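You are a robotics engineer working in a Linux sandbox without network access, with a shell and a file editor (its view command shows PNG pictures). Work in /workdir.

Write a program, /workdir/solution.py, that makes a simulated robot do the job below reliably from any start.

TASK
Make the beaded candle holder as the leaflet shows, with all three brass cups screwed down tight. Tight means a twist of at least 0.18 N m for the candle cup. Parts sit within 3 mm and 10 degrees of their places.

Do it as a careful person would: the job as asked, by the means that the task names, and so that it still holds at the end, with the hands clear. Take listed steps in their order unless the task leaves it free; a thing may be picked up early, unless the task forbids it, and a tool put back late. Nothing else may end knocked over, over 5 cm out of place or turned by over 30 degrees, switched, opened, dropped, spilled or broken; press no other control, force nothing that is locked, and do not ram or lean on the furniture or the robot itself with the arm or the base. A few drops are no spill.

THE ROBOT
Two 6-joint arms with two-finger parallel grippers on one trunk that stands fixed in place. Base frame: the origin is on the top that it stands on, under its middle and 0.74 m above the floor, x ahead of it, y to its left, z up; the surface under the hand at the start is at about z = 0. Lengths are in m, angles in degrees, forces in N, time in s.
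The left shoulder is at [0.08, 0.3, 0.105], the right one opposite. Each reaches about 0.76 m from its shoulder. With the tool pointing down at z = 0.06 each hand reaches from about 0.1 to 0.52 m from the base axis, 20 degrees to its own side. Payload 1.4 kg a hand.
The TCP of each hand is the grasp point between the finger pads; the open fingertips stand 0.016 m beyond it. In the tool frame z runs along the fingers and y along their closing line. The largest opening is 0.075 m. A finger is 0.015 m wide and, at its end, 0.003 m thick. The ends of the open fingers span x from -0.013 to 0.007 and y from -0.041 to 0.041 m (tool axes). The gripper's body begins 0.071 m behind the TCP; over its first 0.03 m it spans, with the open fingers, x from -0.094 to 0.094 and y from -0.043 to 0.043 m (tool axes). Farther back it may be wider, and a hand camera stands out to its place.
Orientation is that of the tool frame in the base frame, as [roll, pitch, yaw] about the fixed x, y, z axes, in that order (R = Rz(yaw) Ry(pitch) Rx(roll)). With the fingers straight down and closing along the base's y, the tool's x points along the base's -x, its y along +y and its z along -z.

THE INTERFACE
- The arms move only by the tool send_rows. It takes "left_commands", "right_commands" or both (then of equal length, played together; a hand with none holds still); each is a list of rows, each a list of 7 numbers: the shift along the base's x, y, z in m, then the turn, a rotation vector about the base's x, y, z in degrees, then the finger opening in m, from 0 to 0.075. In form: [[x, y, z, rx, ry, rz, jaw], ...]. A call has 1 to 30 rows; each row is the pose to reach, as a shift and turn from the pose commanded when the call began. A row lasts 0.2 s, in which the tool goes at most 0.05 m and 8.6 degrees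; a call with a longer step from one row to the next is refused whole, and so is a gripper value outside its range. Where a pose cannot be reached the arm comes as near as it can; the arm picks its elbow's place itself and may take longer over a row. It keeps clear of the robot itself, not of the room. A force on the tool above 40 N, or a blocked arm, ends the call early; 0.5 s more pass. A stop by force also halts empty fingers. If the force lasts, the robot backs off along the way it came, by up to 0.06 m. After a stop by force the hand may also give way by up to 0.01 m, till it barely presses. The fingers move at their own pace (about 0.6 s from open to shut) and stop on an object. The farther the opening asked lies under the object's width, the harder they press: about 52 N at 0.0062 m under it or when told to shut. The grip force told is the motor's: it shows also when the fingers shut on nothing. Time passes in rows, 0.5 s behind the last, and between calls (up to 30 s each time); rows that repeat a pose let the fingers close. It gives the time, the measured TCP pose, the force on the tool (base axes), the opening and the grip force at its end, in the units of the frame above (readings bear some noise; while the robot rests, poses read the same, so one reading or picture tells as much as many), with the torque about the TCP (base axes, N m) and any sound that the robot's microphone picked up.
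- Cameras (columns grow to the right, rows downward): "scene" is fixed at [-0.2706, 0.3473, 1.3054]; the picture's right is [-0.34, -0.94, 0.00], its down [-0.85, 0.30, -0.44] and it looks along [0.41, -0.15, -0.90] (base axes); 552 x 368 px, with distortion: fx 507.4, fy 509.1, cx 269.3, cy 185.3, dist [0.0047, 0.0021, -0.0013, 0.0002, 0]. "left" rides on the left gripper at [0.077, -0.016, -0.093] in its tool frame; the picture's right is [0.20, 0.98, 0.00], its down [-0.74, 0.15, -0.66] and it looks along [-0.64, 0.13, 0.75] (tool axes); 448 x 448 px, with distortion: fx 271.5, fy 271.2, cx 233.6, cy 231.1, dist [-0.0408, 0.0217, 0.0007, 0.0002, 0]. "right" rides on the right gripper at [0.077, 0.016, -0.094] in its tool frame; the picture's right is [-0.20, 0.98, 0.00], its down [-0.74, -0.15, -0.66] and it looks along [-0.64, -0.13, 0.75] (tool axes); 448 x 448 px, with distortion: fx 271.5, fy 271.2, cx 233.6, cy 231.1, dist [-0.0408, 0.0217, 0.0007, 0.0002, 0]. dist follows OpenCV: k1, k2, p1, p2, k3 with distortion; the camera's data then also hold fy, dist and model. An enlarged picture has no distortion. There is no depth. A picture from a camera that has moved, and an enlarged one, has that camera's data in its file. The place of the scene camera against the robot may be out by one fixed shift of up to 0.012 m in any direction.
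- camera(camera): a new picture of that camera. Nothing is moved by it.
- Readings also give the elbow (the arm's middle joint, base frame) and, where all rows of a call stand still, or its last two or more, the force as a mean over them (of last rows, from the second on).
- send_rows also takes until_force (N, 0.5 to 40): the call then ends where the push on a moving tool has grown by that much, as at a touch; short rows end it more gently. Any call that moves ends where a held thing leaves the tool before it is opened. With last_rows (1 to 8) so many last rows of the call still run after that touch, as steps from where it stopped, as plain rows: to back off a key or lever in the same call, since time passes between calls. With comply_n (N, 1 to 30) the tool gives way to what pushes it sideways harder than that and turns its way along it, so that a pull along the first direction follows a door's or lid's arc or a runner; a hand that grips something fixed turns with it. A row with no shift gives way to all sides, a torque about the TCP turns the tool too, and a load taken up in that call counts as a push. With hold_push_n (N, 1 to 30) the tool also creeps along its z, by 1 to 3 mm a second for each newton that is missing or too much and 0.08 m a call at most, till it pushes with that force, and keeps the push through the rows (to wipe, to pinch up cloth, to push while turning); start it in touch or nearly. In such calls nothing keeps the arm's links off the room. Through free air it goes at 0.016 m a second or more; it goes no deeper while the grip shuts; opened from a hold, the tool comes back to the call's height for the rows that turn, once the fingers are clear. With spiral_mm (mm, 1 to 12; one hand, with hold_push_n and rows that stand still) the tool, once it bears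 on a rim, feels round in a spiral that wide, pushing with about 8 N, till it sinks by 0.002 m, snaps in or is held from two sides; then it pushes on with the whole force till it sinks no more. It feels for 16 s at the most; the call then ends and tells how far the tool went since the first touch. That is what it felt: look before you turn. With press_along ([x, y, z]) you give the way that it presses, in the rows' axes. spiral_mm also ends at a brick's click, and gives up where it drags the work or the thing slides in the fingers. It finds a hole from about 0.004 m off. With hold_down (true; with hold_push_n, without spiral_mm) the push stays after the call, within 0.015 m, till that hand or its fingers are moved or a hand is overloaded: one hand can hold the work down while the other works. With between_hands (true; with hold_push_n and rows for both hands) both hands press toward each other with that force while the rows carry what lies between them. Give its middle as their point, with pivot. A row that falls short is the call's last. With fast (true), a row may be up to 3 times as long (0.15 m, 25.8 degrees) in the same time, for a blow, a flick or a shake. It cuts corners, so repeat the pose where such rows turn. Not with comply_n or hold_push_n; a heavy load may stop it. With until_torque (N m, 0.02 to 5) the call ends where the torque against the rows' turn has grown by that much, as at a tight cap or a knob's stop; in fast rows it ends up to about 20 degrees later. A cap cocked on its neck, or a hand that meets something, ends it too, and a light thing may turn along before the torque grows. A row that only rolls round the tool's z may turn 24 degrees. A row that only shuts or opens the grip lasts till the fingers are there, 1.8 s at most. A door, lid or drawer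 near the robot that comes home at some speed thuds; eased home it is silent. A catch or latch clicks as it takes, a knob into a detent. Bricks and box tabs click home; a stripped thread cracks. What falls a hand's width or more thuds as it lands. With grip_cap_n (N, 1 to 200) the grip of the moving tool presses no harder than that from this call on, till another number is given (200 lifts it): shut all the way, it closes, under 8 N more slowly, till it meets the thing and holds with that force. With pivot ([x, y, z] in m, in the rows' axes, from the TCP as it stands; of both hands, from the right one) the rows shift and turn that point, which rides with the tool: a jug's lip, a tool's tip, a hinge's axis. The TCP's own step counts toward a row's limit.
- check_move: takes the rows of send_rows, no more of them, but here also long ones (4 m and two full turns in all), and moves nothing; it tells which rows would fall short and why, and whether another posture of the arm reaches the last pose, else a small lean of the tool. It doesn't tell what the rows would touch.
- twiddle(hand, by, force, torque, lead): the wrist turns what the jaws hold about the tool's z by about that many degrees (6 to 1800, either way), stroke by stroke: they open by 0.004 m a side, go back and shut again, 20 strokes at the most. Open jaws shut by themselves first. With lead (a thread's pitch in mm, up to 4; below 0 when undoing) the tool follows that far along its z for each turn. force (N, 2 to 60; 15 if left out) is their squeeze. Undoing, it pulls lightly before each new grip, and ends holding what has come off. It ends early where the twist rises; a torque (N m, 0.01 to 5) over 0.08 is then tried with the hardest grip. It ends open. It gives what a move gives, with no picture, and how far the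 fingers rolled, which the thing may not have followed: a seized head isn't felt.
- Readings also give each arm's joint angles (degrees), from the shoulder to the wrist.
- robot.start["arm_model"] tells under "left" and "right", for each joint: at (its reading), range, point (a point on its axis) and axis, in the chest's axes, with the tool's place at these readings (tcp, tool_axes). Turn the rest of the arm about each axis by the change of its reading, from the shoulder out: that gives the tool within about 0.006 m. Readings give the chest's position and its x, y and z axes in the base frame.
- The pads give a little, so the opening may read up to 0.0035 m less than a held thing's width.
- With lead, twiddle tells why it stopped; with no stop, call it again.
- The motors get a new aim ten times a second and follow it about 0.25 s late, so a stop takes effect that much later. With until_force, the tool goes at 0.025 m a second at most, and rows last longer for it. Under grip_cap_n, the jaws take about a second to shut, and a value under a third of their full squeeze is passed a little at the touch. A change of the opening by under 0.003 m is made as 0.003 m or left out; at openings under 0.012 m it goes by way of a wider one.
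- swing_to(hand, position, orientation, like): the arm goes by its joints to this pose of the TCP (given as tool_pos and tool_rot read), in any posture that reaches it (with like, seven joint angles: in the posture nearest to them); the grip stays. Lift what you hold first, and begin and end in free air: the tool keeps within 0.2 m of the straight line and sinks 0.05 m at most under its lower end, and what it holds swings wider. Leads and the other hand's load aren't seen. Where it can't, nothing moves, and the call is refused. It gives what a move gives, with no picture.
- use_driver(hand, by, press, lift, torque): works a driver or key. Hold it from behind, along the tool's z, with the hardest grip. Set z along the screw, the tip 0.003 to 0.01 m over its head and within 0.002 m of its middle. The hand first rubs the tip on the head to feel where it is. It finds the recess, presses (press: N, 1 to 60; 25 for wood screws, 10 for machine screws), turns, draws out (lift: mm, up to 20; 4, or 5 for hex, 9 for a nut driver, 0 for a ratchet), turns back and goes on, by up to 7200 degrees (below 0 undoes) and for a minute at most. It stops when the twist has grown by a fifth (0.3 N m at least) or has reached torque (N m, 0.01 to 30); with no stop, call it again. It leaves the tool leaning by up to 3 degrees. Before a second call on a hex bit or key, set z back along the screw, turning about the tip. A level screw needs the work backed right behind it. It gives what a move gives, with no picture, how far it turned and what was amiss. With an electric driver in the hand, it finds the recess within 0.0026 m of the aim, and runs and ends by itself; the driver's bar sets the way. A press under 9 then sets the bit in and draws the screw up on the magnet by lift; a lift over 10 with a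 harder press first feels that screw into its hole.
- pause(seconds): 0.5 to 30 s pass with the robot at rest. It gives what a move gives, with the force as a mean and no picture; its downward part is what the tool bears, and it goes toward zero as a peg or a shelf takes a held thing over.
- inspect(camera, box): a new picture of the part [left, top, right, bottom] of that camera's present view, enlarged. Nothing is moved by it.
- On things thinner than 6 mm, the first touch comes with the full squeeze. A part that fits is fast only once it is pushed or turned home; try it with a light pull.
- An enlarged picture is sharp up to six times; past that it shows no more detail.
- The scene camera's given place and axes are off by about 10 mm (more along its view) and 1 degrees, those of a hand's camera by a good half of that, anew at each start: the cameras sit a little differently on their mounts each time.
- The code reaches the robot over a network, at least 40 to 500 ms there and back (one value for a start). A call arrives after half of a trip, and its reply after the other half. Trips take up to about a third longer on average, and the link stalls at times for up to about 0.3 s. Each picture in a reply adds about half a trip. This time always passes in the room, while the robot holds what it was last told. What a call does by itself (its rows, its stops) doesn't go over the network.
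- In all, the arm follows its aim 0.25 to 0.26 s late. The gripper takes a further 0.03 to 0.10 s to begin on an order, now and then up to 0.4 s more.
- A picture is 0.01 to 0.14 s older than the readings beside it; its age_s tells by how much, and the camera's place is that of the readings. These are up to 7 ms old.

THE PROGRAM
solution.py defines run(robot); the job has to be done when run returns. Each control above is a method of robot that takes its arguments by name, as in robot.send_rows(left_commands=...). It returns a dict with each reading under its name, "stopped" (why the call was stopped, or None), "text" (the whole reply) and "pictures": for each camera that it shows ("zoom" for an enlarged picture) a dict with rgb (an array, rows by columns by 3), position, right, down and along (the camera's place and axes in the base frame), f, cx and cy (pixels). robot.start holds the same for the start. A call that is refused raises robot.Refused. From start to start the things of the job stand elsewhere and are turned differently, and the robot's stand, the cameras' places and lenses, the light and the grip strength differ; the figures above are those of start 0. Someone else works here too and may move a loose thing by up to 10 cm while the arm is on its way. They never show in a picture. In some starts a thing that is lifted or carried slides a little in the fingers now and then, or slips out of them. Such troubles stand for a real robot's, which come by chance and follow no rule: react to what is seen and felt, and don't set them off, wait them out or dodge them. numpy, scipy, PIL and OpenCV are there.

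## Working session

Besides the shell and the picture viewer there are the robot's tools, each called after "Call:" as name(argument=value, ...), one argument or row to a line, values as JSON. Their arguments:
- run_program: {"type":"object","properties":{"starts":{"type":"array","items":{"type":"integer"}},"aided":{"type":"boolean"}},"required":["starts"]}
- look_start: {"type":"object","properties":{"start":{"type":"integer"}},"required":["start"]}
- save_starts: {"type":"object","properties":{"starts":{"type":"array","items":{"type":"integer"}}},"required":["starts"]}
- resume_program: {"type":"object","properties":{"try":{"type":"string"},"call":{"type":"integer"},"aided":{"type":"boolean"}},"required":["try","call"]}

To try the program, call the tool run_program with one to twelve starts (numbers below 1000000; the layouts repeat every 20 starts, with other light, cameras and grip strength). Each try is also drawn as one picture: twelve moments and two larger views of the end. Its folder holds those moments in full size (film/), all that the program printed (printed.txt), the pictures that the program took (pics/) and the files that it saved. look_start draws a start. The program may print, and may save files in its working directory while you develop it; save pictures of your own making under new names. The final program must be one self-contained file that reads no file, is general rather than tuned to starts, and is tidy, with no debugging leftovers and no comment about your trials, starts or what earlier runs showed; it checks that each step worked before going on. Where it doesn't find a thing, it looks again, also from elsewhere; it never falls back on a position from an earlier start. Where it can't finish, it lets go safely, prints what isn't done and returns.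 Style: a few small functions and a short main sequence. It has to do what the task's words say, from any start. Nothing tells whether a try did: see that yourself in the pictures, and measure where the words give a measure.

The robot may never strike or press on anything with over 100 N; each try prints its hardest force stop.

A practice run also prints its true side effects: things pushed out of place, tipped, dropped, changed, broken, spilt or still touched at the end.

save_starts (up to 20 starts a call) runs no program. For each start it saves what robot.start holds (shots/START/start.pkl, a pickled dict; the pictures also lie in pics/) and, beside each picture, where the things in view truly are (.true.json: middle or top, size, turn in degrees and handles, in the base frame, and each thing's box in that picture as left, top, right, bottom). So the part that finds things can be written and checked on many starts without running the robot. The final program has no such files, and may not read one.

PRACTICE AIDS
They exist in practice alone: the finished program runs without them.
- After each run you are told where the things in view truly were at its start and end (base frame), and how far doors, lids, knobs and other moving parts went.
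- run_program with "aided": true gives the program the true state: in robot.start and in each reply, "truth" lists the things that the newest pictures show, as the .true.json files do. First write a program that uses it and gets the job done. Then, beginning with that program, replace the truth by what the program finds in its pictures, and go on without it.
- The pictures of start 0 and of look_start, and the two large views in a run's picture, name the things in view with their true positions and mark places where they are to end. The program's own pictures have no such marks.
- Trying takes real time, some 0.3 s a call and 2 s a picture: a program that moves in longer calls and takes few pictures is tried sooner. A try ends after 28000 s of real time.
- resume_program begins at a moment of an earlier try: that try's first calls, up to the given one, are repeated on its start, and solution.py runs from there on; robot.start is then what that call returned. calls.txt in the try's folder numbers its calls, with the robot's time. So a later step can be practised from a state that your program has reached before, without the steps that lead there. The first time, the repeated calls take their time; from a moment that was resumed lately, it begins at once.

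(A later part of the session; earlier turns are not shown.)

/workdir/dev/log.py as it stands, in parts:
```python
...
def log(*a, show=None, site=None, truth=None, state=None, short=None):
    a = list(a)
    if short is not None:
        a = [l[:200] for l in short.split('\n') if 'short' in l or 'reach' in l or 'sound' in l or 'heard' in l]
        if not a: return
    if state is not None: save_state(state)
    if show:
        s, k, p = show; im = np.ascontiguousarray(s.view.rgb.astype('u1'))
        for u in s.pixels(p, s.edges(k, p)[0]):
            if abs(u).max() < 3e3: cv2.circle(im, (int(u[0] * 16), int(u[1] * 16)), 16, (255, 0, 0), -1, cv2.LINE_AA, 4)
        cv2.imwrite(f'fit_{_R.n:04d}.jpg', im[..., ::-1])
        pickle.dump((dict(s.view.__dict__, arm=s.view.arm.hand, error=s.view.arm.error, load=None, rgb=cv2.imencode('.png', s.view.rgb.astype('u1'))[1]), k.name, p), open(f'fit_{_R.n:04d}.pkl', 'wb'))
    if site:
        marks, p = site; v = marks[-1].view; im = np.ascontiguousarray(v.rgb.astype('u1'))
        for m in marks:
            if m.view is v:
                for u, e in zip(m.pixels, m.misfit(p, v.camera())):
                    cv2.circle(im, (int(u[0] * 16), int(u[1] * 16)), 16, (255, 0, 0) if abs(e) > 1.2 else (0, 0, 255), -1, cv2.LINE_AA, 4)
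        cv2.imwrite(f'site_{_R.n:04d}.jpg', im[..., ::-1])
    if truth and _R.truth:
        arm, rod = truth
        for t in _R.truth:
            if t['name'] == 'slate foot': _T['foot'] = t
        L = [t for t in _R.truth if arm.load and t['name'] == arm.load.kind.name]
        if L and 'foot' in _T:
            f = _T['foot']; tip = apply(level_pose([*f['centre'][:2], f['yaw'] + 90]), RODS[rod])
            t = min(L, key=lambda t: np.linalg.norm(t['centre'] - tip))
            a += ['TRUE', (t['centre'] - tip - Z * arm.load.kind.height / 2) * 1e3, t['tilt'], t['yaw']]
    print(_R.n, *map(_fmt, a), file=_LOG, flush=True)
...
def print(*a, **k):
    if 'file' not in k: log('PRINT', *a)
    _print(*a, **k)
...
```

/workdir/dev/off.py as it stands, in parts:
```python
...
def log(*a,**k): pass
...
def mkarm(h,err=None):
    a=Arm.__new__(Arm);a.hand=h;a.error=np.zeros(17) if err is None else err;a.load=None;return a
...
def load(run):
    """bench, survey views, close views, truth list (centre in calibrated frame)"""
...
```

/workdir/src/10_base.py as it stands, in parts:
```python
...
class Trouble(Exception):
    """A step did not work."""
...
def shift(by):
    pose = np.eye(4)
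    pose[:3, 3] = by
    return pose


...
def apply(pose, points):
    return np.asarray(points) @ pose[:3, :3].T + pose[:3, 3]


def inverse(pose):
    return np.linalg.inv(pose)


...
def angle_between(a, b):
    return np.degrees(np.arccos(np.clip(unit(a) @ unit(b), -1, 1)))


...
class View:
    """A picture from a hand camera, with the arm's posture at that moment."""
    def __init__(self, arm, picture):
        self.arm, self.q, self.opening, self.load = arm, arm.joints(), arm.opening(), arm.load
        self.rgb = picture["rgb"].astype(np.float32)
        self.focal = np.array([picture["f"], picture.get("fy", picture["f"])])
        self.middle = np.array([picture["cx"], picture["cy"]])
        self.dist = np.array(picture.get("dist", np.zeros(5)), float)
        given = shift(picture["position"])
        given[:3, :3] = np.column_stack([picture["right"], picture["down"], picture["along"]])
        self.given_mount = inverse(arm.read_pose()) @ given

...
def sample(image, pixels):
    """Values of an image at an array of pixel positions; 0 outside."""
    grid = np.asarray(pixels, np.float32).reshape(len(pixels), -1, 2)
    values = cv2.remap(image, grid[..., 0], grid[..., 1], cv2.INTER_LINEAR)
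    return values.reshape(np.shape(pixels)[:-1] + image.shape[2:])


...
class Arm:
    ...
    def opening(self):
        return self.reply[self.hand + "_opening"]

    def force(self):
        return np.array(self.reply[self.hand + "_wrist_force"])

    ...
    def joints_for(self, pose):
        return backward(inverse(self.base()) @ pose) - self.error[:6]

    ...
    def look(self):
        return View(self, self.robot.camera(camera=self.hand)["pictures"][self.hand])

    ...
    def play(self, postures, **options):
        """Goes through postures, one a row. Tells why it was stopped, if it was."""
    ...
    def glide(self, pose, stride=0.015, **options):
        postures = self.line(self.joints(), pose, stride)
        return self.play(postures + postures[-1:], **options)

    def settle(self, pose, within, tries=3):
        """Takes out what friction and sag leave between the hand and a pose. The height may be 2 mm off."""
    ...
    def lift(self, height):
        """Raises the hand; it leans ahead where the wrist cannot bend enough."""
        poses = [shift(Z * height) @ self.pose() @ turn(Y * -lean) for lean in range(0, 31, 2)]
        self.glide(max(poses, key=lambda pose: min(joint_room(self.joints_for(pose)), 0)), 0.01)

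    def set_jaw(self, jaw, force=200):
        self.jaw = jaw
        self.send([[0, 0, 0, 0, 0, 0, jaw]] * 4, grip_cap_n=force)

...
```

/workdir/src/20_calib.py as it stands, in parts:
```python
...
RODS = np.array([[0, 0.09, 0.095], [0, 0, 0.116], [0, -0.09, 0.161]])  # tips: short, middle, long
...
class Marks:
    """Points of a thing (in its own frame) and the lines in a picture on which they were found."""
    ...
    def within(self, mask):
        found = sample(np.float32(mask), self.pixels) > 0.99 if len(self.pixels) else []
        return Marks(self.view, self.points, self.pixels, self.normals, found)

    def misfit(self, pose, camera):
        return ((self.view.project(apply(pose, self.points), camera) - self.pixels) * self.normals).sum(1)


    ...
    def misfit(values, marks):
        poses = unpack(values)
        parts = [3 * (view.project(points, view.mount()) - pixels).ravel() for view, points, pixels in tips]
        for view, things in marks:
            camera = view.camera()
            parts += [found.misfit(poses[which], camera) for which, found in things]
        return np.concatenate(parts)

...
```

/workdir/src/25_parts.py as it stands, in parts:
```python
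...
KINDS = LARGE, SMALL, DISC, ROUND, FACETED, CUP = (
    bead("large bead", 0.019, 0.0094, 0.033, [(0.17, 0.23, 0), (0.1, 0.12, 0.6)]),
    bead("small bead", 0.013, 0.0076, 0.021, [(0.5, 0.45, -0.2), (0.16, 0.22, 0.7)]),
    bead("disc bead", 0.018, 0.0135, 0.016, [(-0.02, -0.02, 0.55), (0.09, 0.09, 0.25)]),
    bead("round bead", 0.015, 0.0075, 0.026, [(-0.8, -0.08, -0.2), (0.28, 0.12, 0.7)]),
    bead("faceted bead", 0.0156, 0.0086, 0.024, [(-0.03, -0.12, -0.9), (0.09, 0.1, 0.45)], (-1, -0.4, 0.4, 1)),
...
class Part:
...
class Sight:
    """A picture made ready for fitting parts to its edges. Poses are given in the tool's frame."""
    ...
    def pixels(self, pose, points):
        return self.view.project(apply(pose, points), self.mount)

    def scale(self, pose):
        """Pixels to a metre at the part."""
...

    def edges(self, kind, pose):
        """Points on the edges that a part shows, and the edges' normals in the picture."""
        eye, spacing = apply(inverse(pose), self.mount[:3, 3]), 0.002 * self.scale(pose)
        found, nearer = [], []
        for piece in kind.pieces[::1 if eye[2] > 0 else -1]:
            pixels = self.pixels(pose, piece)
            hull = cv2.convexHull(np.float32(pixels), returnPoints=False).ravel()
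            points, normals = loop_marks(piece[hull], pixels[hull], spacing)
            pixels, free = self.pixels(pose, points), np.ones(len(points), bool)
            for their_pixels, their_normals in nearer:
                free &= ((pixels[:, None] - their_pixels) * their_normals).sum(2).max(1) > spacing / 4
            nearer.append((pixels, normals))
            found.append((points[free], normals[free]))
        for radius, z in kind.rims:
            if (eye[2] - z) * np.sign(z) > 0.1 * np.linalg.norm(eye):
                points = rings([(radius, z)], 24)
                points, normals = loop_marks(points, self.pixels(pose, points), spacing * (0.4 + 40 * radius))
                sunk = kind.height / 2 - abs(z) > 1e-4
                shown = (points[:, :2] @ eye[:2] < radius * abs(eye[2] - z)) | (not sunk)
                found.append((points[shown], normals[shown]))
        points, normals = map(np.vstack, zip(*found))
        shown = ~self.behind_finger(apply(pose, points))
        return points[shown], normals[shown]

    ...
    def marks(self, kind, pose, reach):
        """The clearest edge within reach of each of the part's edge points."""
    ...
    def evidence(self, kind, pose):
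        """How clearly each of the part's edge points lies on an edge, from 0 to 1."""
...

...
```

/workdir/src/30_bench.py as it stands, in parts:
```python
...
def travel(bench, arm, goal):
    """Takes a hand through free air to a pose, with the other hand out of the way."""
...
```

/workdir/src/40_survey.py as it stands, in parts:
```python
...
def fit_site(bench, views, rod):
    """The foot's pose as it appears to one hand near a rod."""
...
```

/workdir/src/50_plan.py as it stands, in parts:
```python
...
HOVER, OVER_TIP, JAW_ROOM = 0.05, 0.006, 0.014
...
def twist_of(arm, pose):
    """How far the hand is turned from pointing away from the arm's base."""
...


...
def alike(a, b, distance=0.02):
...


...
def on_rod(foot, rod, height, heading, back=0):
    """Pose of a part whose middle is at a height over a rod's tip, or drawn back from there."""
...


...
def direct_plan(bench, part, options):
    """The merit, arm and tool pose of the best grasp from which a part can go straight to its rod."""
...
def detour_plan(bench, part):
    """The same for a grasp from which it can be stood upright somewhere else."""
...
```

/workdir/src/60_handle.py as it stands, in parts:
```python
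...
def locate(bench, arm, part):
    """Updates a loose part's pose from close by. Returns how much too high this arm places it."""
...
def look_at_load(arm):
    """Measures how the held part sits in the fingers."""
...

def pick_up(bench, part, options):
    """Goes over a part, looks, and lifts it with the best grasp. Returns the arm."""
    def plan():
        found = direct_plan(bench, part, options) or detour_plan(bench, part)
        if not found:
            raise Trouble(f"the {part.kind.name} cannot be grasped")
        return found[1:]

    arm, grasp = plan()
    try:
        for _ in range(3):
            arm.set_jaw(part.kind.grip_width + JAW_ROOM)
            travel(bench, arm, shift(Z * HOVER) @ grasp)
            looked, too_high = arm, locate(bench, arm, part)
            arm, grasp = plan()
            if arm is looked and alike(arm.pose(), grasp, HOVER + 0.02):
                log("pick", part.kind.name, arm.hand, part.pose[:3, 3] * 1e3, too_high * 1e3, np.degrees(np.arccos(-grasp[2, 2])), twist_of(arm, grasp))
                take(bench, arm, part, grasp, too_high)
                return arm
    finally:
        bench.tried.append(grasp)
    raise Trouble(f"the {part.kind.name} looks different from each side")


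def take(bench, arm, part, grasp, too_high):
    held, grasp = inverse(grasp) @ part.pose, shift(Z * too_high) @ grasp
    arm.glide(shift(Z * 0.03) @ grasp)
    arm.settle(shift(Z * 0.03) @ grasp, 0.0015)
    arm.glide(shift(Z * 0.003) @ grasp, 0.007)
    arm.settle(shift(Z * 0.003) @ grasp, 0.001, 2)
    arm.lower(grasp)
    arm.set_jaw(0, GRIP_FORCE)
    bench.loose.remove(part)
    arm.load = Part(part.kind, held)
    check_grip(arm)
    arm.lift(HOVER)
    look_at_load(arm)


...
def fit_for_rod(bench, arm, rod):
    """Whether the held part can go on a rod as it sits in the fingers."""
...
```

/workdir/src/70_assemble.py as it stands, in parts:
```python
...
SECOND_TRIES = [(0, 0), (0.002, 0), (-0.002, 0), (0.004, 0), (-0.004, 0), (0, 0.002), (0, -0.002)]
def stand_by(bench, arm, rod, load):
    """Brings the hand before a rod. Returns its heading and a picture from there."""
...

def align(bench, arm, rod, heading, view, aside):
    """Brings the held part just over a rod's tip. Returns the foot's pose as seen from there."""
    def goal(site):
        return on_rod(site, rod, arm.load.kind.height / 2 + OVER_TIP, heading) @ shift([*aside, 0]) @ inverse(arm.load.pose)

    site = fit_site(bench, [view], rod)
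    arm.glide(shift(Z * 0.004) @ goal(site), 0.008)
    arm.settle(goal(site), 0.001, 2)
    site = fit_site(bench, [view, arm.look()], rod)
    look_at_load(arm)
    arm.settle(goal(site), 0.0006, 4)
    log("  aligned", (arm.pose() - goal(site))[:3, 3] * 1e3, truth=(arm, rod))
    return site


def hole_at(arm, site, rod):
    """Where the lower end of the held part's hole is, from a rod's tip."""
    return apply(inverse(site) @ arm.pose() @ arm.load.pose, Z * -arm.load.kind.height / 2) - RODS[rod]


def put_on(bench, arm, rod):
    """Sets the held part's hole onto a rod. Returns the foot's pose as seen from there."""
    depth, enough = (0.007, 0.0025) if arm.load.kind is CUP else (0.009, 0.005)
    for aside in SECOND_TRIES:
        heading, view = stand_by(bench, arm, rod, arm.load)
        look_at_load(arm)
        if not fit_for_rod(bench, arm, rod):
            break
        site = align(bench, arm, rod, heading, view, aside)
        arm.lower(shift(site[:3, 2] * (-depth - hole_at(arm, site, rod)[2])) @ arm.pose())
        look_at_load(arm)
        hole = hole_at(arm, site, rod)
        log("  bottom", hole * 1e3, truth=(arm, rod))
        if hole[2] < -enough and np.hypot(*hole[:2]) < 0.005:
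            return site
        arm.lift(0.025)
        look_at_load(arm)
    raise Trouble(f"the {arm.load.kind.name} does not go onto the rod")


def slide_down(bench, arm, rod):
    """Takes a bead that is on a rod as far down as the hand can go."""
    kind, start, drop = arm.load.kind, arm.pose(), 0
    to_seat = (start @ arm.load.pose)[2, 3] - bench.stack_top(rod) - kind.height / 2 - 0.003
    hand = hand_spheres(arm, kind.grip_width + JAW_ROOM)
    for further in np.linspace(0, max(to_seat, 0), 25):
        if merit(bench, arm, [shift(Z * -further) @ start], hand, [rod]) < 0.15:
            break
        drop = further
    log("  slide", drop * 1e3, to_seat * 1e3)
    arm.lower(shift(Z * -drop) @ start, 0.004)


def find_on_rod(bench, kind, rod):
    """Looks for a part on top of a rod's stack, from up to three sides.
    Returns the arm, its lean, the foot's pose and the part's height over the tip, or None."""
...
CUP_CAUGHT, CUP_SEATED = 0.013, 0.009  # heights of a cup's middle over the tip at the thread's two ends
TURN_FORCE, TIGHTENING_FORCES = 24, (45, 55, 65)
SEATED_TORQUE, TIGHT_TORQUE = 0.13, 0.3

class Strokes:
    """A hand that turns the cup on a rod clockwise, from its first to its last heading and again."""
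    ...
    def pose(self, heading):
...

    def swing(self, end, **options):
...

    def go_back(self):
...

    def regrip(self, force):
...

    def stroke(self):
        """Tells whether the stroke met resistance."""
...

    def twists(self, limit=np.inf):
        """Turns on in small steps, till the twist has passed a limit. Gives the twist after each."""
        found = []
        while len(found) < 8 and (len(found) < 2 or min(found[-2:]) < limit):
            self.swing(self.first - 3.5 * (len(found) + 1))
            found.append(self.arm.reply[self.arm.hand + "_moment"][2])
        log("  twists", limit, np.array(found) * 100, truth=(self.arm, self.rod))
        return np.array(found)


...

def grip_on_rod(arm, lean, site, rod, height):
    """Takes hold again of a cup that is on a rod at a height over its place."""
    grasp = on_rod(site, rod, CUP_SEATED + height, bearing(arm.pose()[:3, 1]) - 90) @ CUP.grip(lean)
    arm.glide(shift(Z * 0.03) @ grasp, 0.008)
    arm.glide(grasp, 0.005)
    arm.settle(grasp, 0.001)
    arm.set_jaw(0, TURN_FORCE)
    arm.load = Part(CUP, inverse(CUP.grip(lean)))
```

```bash
cd /workdir && python - <<'EOF'
def sub(path, old, new):
    s=open(path).read(); assert s.count(old)==1,(path,old,s.count(old)); open(path,'w').write(s.replace(old,new))
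sub('src/10_base.py','''np.array([picture["cx"], picture["cy"]])''','''np.array([picture["cx"], picture["cy"]]) - 0.5  # counted from the first pixel's middle''')
sub('src/10_base.py','''    grid = np.asarray(pixels, np.float32).reshape(len(pixels), -1, 2)
    values = cv2.remap(image, grid[..., 0], grid[..., 1], cv2.INTER_LINEAR)
    return values.reshape(np.shape(pixels)[:-1] + image.shape[2:])
''','''    shape = pixels.shape[:-1] + image.shape[2:]
    if not pixels.size:
        return np.zeros(shape)
    grid = np.float32(pixels).reshape(len(pixels), -1, 2)
    return cv2.remap(image, grid[..., 0], grid[..., 1], cv2.INTER_LINEAR).reshape(shape)
''')
sub('src/20_calib.py','''        found = sample(np.float32(mask), self.pixels) > 0.99 if len(self.pixels) else []
        return Marks(self.view, self.points, self.pixels, self.normals, found)
''','''        return Marks(self.view, self.points, self.pixels, self.normals, sample(mask, self.pixels) > 0.99)
''')
sub('src/25_parts.py','''.sum(2).max(1) > spacing / 4''','''.sum(2).max(1, initial=0) > spacing / 4''')

s=open('src/60_handle.py').read()
a=s.index('def pick_up'); b=s.index('def take(')
s=s[:a]+'''def grasp_plan(bench, part, options):
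    """The arm and the tool's pose for picking a part up, or None."""
    plan = direct_plan(bench, part, options) or detour_plan(bench, part)
    return plan and plan[1:]


def hover(bench, arm, part, grasp):
    """Brings the open hand over a grasp and looks at the part. Returns how much too high this arm places it."""
    arm.set_jaw(part.kind.grip_width + JAW_ROOM)
    travel(bench, arm, shift(Z * HOVER) @ grasp)
    return locate(bench, arm, part)


def pick_up(bench, part, options):
    """Goes over a part, looks, and lifts it with the best grasp. Returns the arm."""
    plan = grasp_plan(bench, part, options) or grasp_plan(bench, Part(part.kind, shift(Z * 0.05) @ part.pose), options)
    try:
        if plan:
            looked, too_high = plan[0], hover(bench, plan[0], part, plan[1])
            plan = grasp_plan(bench, part, options)
        if not plan:
            raise Trouble(f"the {part.kind.name} cannot be grasped")
        (arm, grasp), before = plan, part.pose
        if arm is not looked or not alike(arm.pose(), grasp, HOVER + 0.02):
            too_high = hover(bench, arm, part, grasp)
            grasp = shift((part.pose - before)[:3, 3]) @ grasp
        log("pick", part.kind.name, arm.hand, part.pose[:3, 3] * 1e3, too_high * 1e3, np.degrees(np.arccos(-grasp[2, 2])), twist_of(arm, grasp))
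        take(bench, arm, part, grasp, too_high)
        return arm
    finally:
        bench.tried += [plan[1]] if plan else []


'''+s[b:]
open('src/60_handle.py','w').write(s)

s=open('src/70_assemble.py').read()
a=s.index('def align'); b=s.index('def slide_down')
s=s[:a]+'''def hole_at(arm, site, rod):
    """Where the lower end of the held part's hole is, from a rod's tip."""
    return apply(inverse(site) @ arm.pose() @ arm.load.pose, Z * -arm.load.kind.height / 2) - RODS[rod]


def align(bench, arm, rod, heading, view, aside):
    """Brings the held part just over a rod's tip. Returns the foot's pose as seen from there."""
    def goal(site, over):
        return on_rod(site, rod, arm.load.kind.height / 2 + over, heading) @ shift([*aside, 0]) @ inverse(arm.load.pose)

    first = fit_site(bench, [view], rod)
    arm.glide(goal(first, OVER_TIP + 0.004), 0.008)
    arm.settle(goal(first, OVER_TIP), 0.001, 2)
    near = arm.look()
    site = fit_site(bench, [near], rod)
    look_at_load(arm)
    log("  est", *[hole_at(arm, s, rod) * 1e3 for s in (bench.foot, first, site, fit_site(bench, [view, near], rod))], heading, truth=(arm, rod))
    arm.settle(goal(site, 0.004), 0.0006, 4)
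    log("  aligned", hole_at(arm, site, rod) * 1e3, truth=(arm, rod))
    return site


def push_on(arm, site, rod, depth, enough):
    """Lowers the held part's hole to a depth under a rod's tip. Where it is held up, it is pushed on in small
    circles, for its chamfer to find the tip. Then the push is eased."""
    pressed = 0
    for radius in (0, 0.002):
        start, way = arm.pose(), depth + hole_at(arm, site, rod)[2]
        if way > depth - enough - 0.001:
            turns = np.linspace(0, 4 * np.pi, 17 if radius else 8)[1:]
            path = [[radius * np.cos(a), radius * np.sin(a), -way * a / turns[-1]] for a in turns] + [Z * -way]
            arm.play([arm.joints_for(shift(step) @ start) for step in path], until_force=25)
            pressed += way - (start - arm.pose())[2, 3]
            log("  push", hole_at(arm, site, rod) * 1e3, pressed * 1e3, arm.force(), truth=(arm, rod))
    if pressed > 0.005:
        arm.lift(pressed - 0.004)


def put_on(bench, arm, rod):
    """Sets the held part's hole onto a rod. Returns the foot's pose as seen from there."""
    depth, enough = (0.008, 0.003) if arm.load.kind is CUP else (0.01, 0.0055)
    for aside in SECOND_TRIES:
        heading, view = stand_by(bench, arm, rod, arm.load)
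        look_at_load(arm)
        if not fit_for_rod(bench, arm, rod):
            break
        site = align(bench, arm, rod, heading, view, aside)
        upright = arm.load.pose[:3, 2]
        push_on(arm, site, rod, depth, enough)
        look_at_load(arm)
        hole = hole_at(arm, site, rod)
        log("  bottom", hole * 1e3, truth=(arm, rod))
        if hole[2] < -enough and np.hypot(*hole[:2]) < 0.005 and angle_between(upright, arm.load.pose[:3, 2]) < 14:
            return site
        arm.lift(0.03)
        look_at_load(arm)
    raise Trouble(f"the {arm.load.kind.name} does not go onto the rod")


'''+s[b:]
s=s.replace('TURN_FORCE, TIGHTENING_FORCES = 24, (45, 55, 65)','TURN_FORCE, TIGHTENING_FORCES = 24, (55, 65, 75)').replace('SEATED_TORQUE, TIGHT_TORQUE = 0.13, 0.3','SEATED_TORQUE, TIGHT_TORQUE = 0.13, 0.28')
a=s.index('    def twists'); b=s.index('def grip_on_rod')
s=s[:a]+'''    def twists(self, steps, friction=np.inf):
        """Turns on in small steps, at most till the cup is tight. Gives the twist read after each."""
        found = []
        while len(found) < steps and not tight(found, friction):
            self.swing(self.first - 3 * (len(found) + 1))
            found.append(self.arm.reply[self.arm.hand + "_moment"][2])
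            log("   step", found[-1], self.heading(), self.arm.force(), self.arm.opening(), truth=(self.arm, self.rod))
        log("  twists", friction, np.array(found) * 100, truth=(self.arm, self.rod))
        return found


def tight(twists, friction):
    return len(twists) > 2 and np.mean(twists[-3:]) - friction > TIGHT_TORQUE \\
        or len(twists) > 0 and twists[-1] - friction > TIGHT_TORQUE + 0.15


def screw_down(bench, arm, rod, site):
    """Turns the held cup down its thread and tightens it."""
    strokes, forces = Strokes(bench, arm, rod, site), list(TIGHTENING_FORCES)
    seated = strokes.stroke()
    strokes.go_back()
    friction = np.median(strokes.twists(7))
    for _ in range(50):
        if seated or strokes.turned > 1700:
            strokes.regrip(forces[0])
            twists = strokes.twists(13, friction)
            if tight(twists, friction):
                return
            seated = np.mean(twists[-6:]) - friction > SEATED_TORQUE
            forces = forces[1:] if seated else forces
        if not forces or strokes.turned > 2400:
            break
        if not seated:
            strokes.regrip(TURN_FORCE)
            seated = strokes.stroke()
    raise Trouble("the cup does not get tight")


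'''+s[b:]
open('src/70_assemble.py','w').write(s)
sub('dev/log.py',"t['tilt'], t['yaw']]","t['tilt'], t['yaw'], 'foot', np.array([*f['centre'][:2], f['yaw']]) * [1e3, 1e3, 1]]")
EOF
cat > dev/fast.py <<'EOF'


_screw, _find, _run2 = screw_down, find_on_rod, run
def screw_down(bench, arm, rod, site):
    if rod == _T['rod']: return _screw(bench, arm, rod, site)
    s = Strokes(bench, arm, rod, site); log('  range', s.first - s.last); s.stroke()
def find_on_rod(bench, kind, rod):
    t = _find(bench, kind, rod)
    return t and (*t[:3], t[3] - 0.004 * (kind is CUP and rod != _T['rod']))
def run(robot):
    _T['rod'] = int(robot.start['pictures']['scene']['rgb'].sum()) % 3
    _run2(robot)
EOF
cat > dev/t29.py <<'EOF'
# shape refit from saved fit pictures: mean radial residual along the profile
exec(open('/workdir/dev/off.py').read())
K={k.name:k for k in KINDS};S={k:[] for k in K}
for f in sorted(glob.glob('runs/02[58]*/fit_*.pkl')):
    d,name,p=pickle.load(open(f,'rb'))
    if len(S[name])>=45: continue
    v=View.__new__(View);v.__dict__.update(d);v.arm=mkarm(d['arm'],d['error']);v.rgb=cv2.imdecode(d['rgb'],1).astype('f4')
    s=Sight(v);k=K[name]
    if s.evidence(k,p).mean()<.75: continue
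    m=s.marks(k,p,.0007);S[name].append((m,p,s.mount,s.scale(p)))
for name,L in S.items():
    P=np.vstack([m.points for m,*_ in L]);E=np.concatenate([-m.misfit(p,c)/sc*1e3 for m,p,c,sc in L]);r=np.hypot(*P[:,:2].T)*1e3;z=P[:,2]*1e3
    if name!='candle cup': z=abs(z)
    key=np.round(np.column_stack([r/1.5,z/2]));o=[]
    for kk in np.unique(key,axis=0):
        i=(key==kk).all(1)
        if i.sum()>25: o.append('r%.1f z%.1f:%+.2f(%d)'%(r[i].mean(),z[i].mean(),np.median(E[i]),i.sum()))
    print(name,len(L),*o)
EOF
python dev/t29.py
```

```text
large bead 45 r3.7 z15.5:-0.00(440) r4.7 z16.5:+0.01(848) r9.4 z16.5:+0.02(346) r10.4 z15.9:-0.05(253) r12.4 z14.4:+0.01(292) r14.0 z12.7:-0.02(38) r13.3 z13.5:-0.00(99) r15.6 z10.7:+0.02(58) r14.9 z11.7:-0.00(403) r17.0 z8.3:-0.02(283) r16.2 z9.8:-0.00(118) r18.7 z2.6:-0.00(34) r18.5 z4.2:-0.01(211) r17.9 z6.1:+0.01(127) r17.4 z7.5:+0.03(52) r19.0 z0.2:-0.00(92) r18.8 z1.7:+0.01(46)
small bead 45 r3.7 z9.5:+0.05(473) r4.7 z10.5:+0.06(878) r7.7 z10.4:-0.00(541) r9.6 z8.7:-0.04(41) r9.1 z9.2:+0.01(201) r11.1 z6.7:-0.02(40) r10.5 z7.6:-0.02(250) r12.7 z2.7:-0.05(112) r12.3 z4.0:-0.05(89) r11.7 z5.5:-0.06(182) r13.0 z0.2:-0.06(63) r12.8 z1.7:-0.08(50)
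disc bead 45 r3.7 z7.0:+0.00(402) r4.7 z8.0:+0.05(743) r13.5 z8.0:-0.04(952) r14.9 z6.7:+0.07(227) r14.4 z7.2:+0.00(46) r16.9 z4.1:+0.01(242) r15.9 z5.6:+0.14(275) r17.9 z0.3:-0.16(67) r17.7 z2.0:-0.08(191)
round bead 45 r3.7 z12.0:+0.00(443) r4.7 z13.0:+0.01(869) r7.7 z12.9:+0.01(453) r8.9 z12.0:-0.01(91) r10.7 z10.4:-0.02(105) r9.9 z11.3:+0.02(203) r12.4 z8.3:+0.00(111) r11.8 z9.2:-0.00(252) r13.6 z6.2:-0.01(268) r13.0 z7.4:-0.03(53) r15.0 z0.2:-0.03(62) r14.8 z1.9:-0.03(48) r14.5 z3.5:-0.01(164)
faceted bead 21 r3.7 z11.0:-0.07(205) r4.7 z12.0:-0.06(413) r8.6 z11.9:+0.04(357) r10.4 z9.9:+0.11(66) r12.0 z7.9:+0.08(76) r13.6 z6.1:+0.03(73) r14.7 z1.9:+0.14(35) r14.7 z4.6:-0.02(200)
candle cup 45 r8.0 z-18.0:+0.44(321) r11.6 z18.0:-0.09(1488) r13.8 z-4.3:-0.21(769) r13.8 z-1.7:-0.11(40) r13.8 z0.1:-0.10(36) r13.8 z2.2:-0.08(32) r13.8 z4.1:-0.08(29) r13.8 z6.1:-0.08(30) r13.8 z8.2:-0.06(31) r13.8 z10.2:-0.10(27) r13.8 z13.8:-0.06(29) r13.8 z15.8:-0.01(30) r13.7 z18.0:+0.01(2112) r21.5 z-5.4:+0.02(1119) r21.5 z-4.2:+0.19(83) r21.5 z-2.9:+0.17(428)
```

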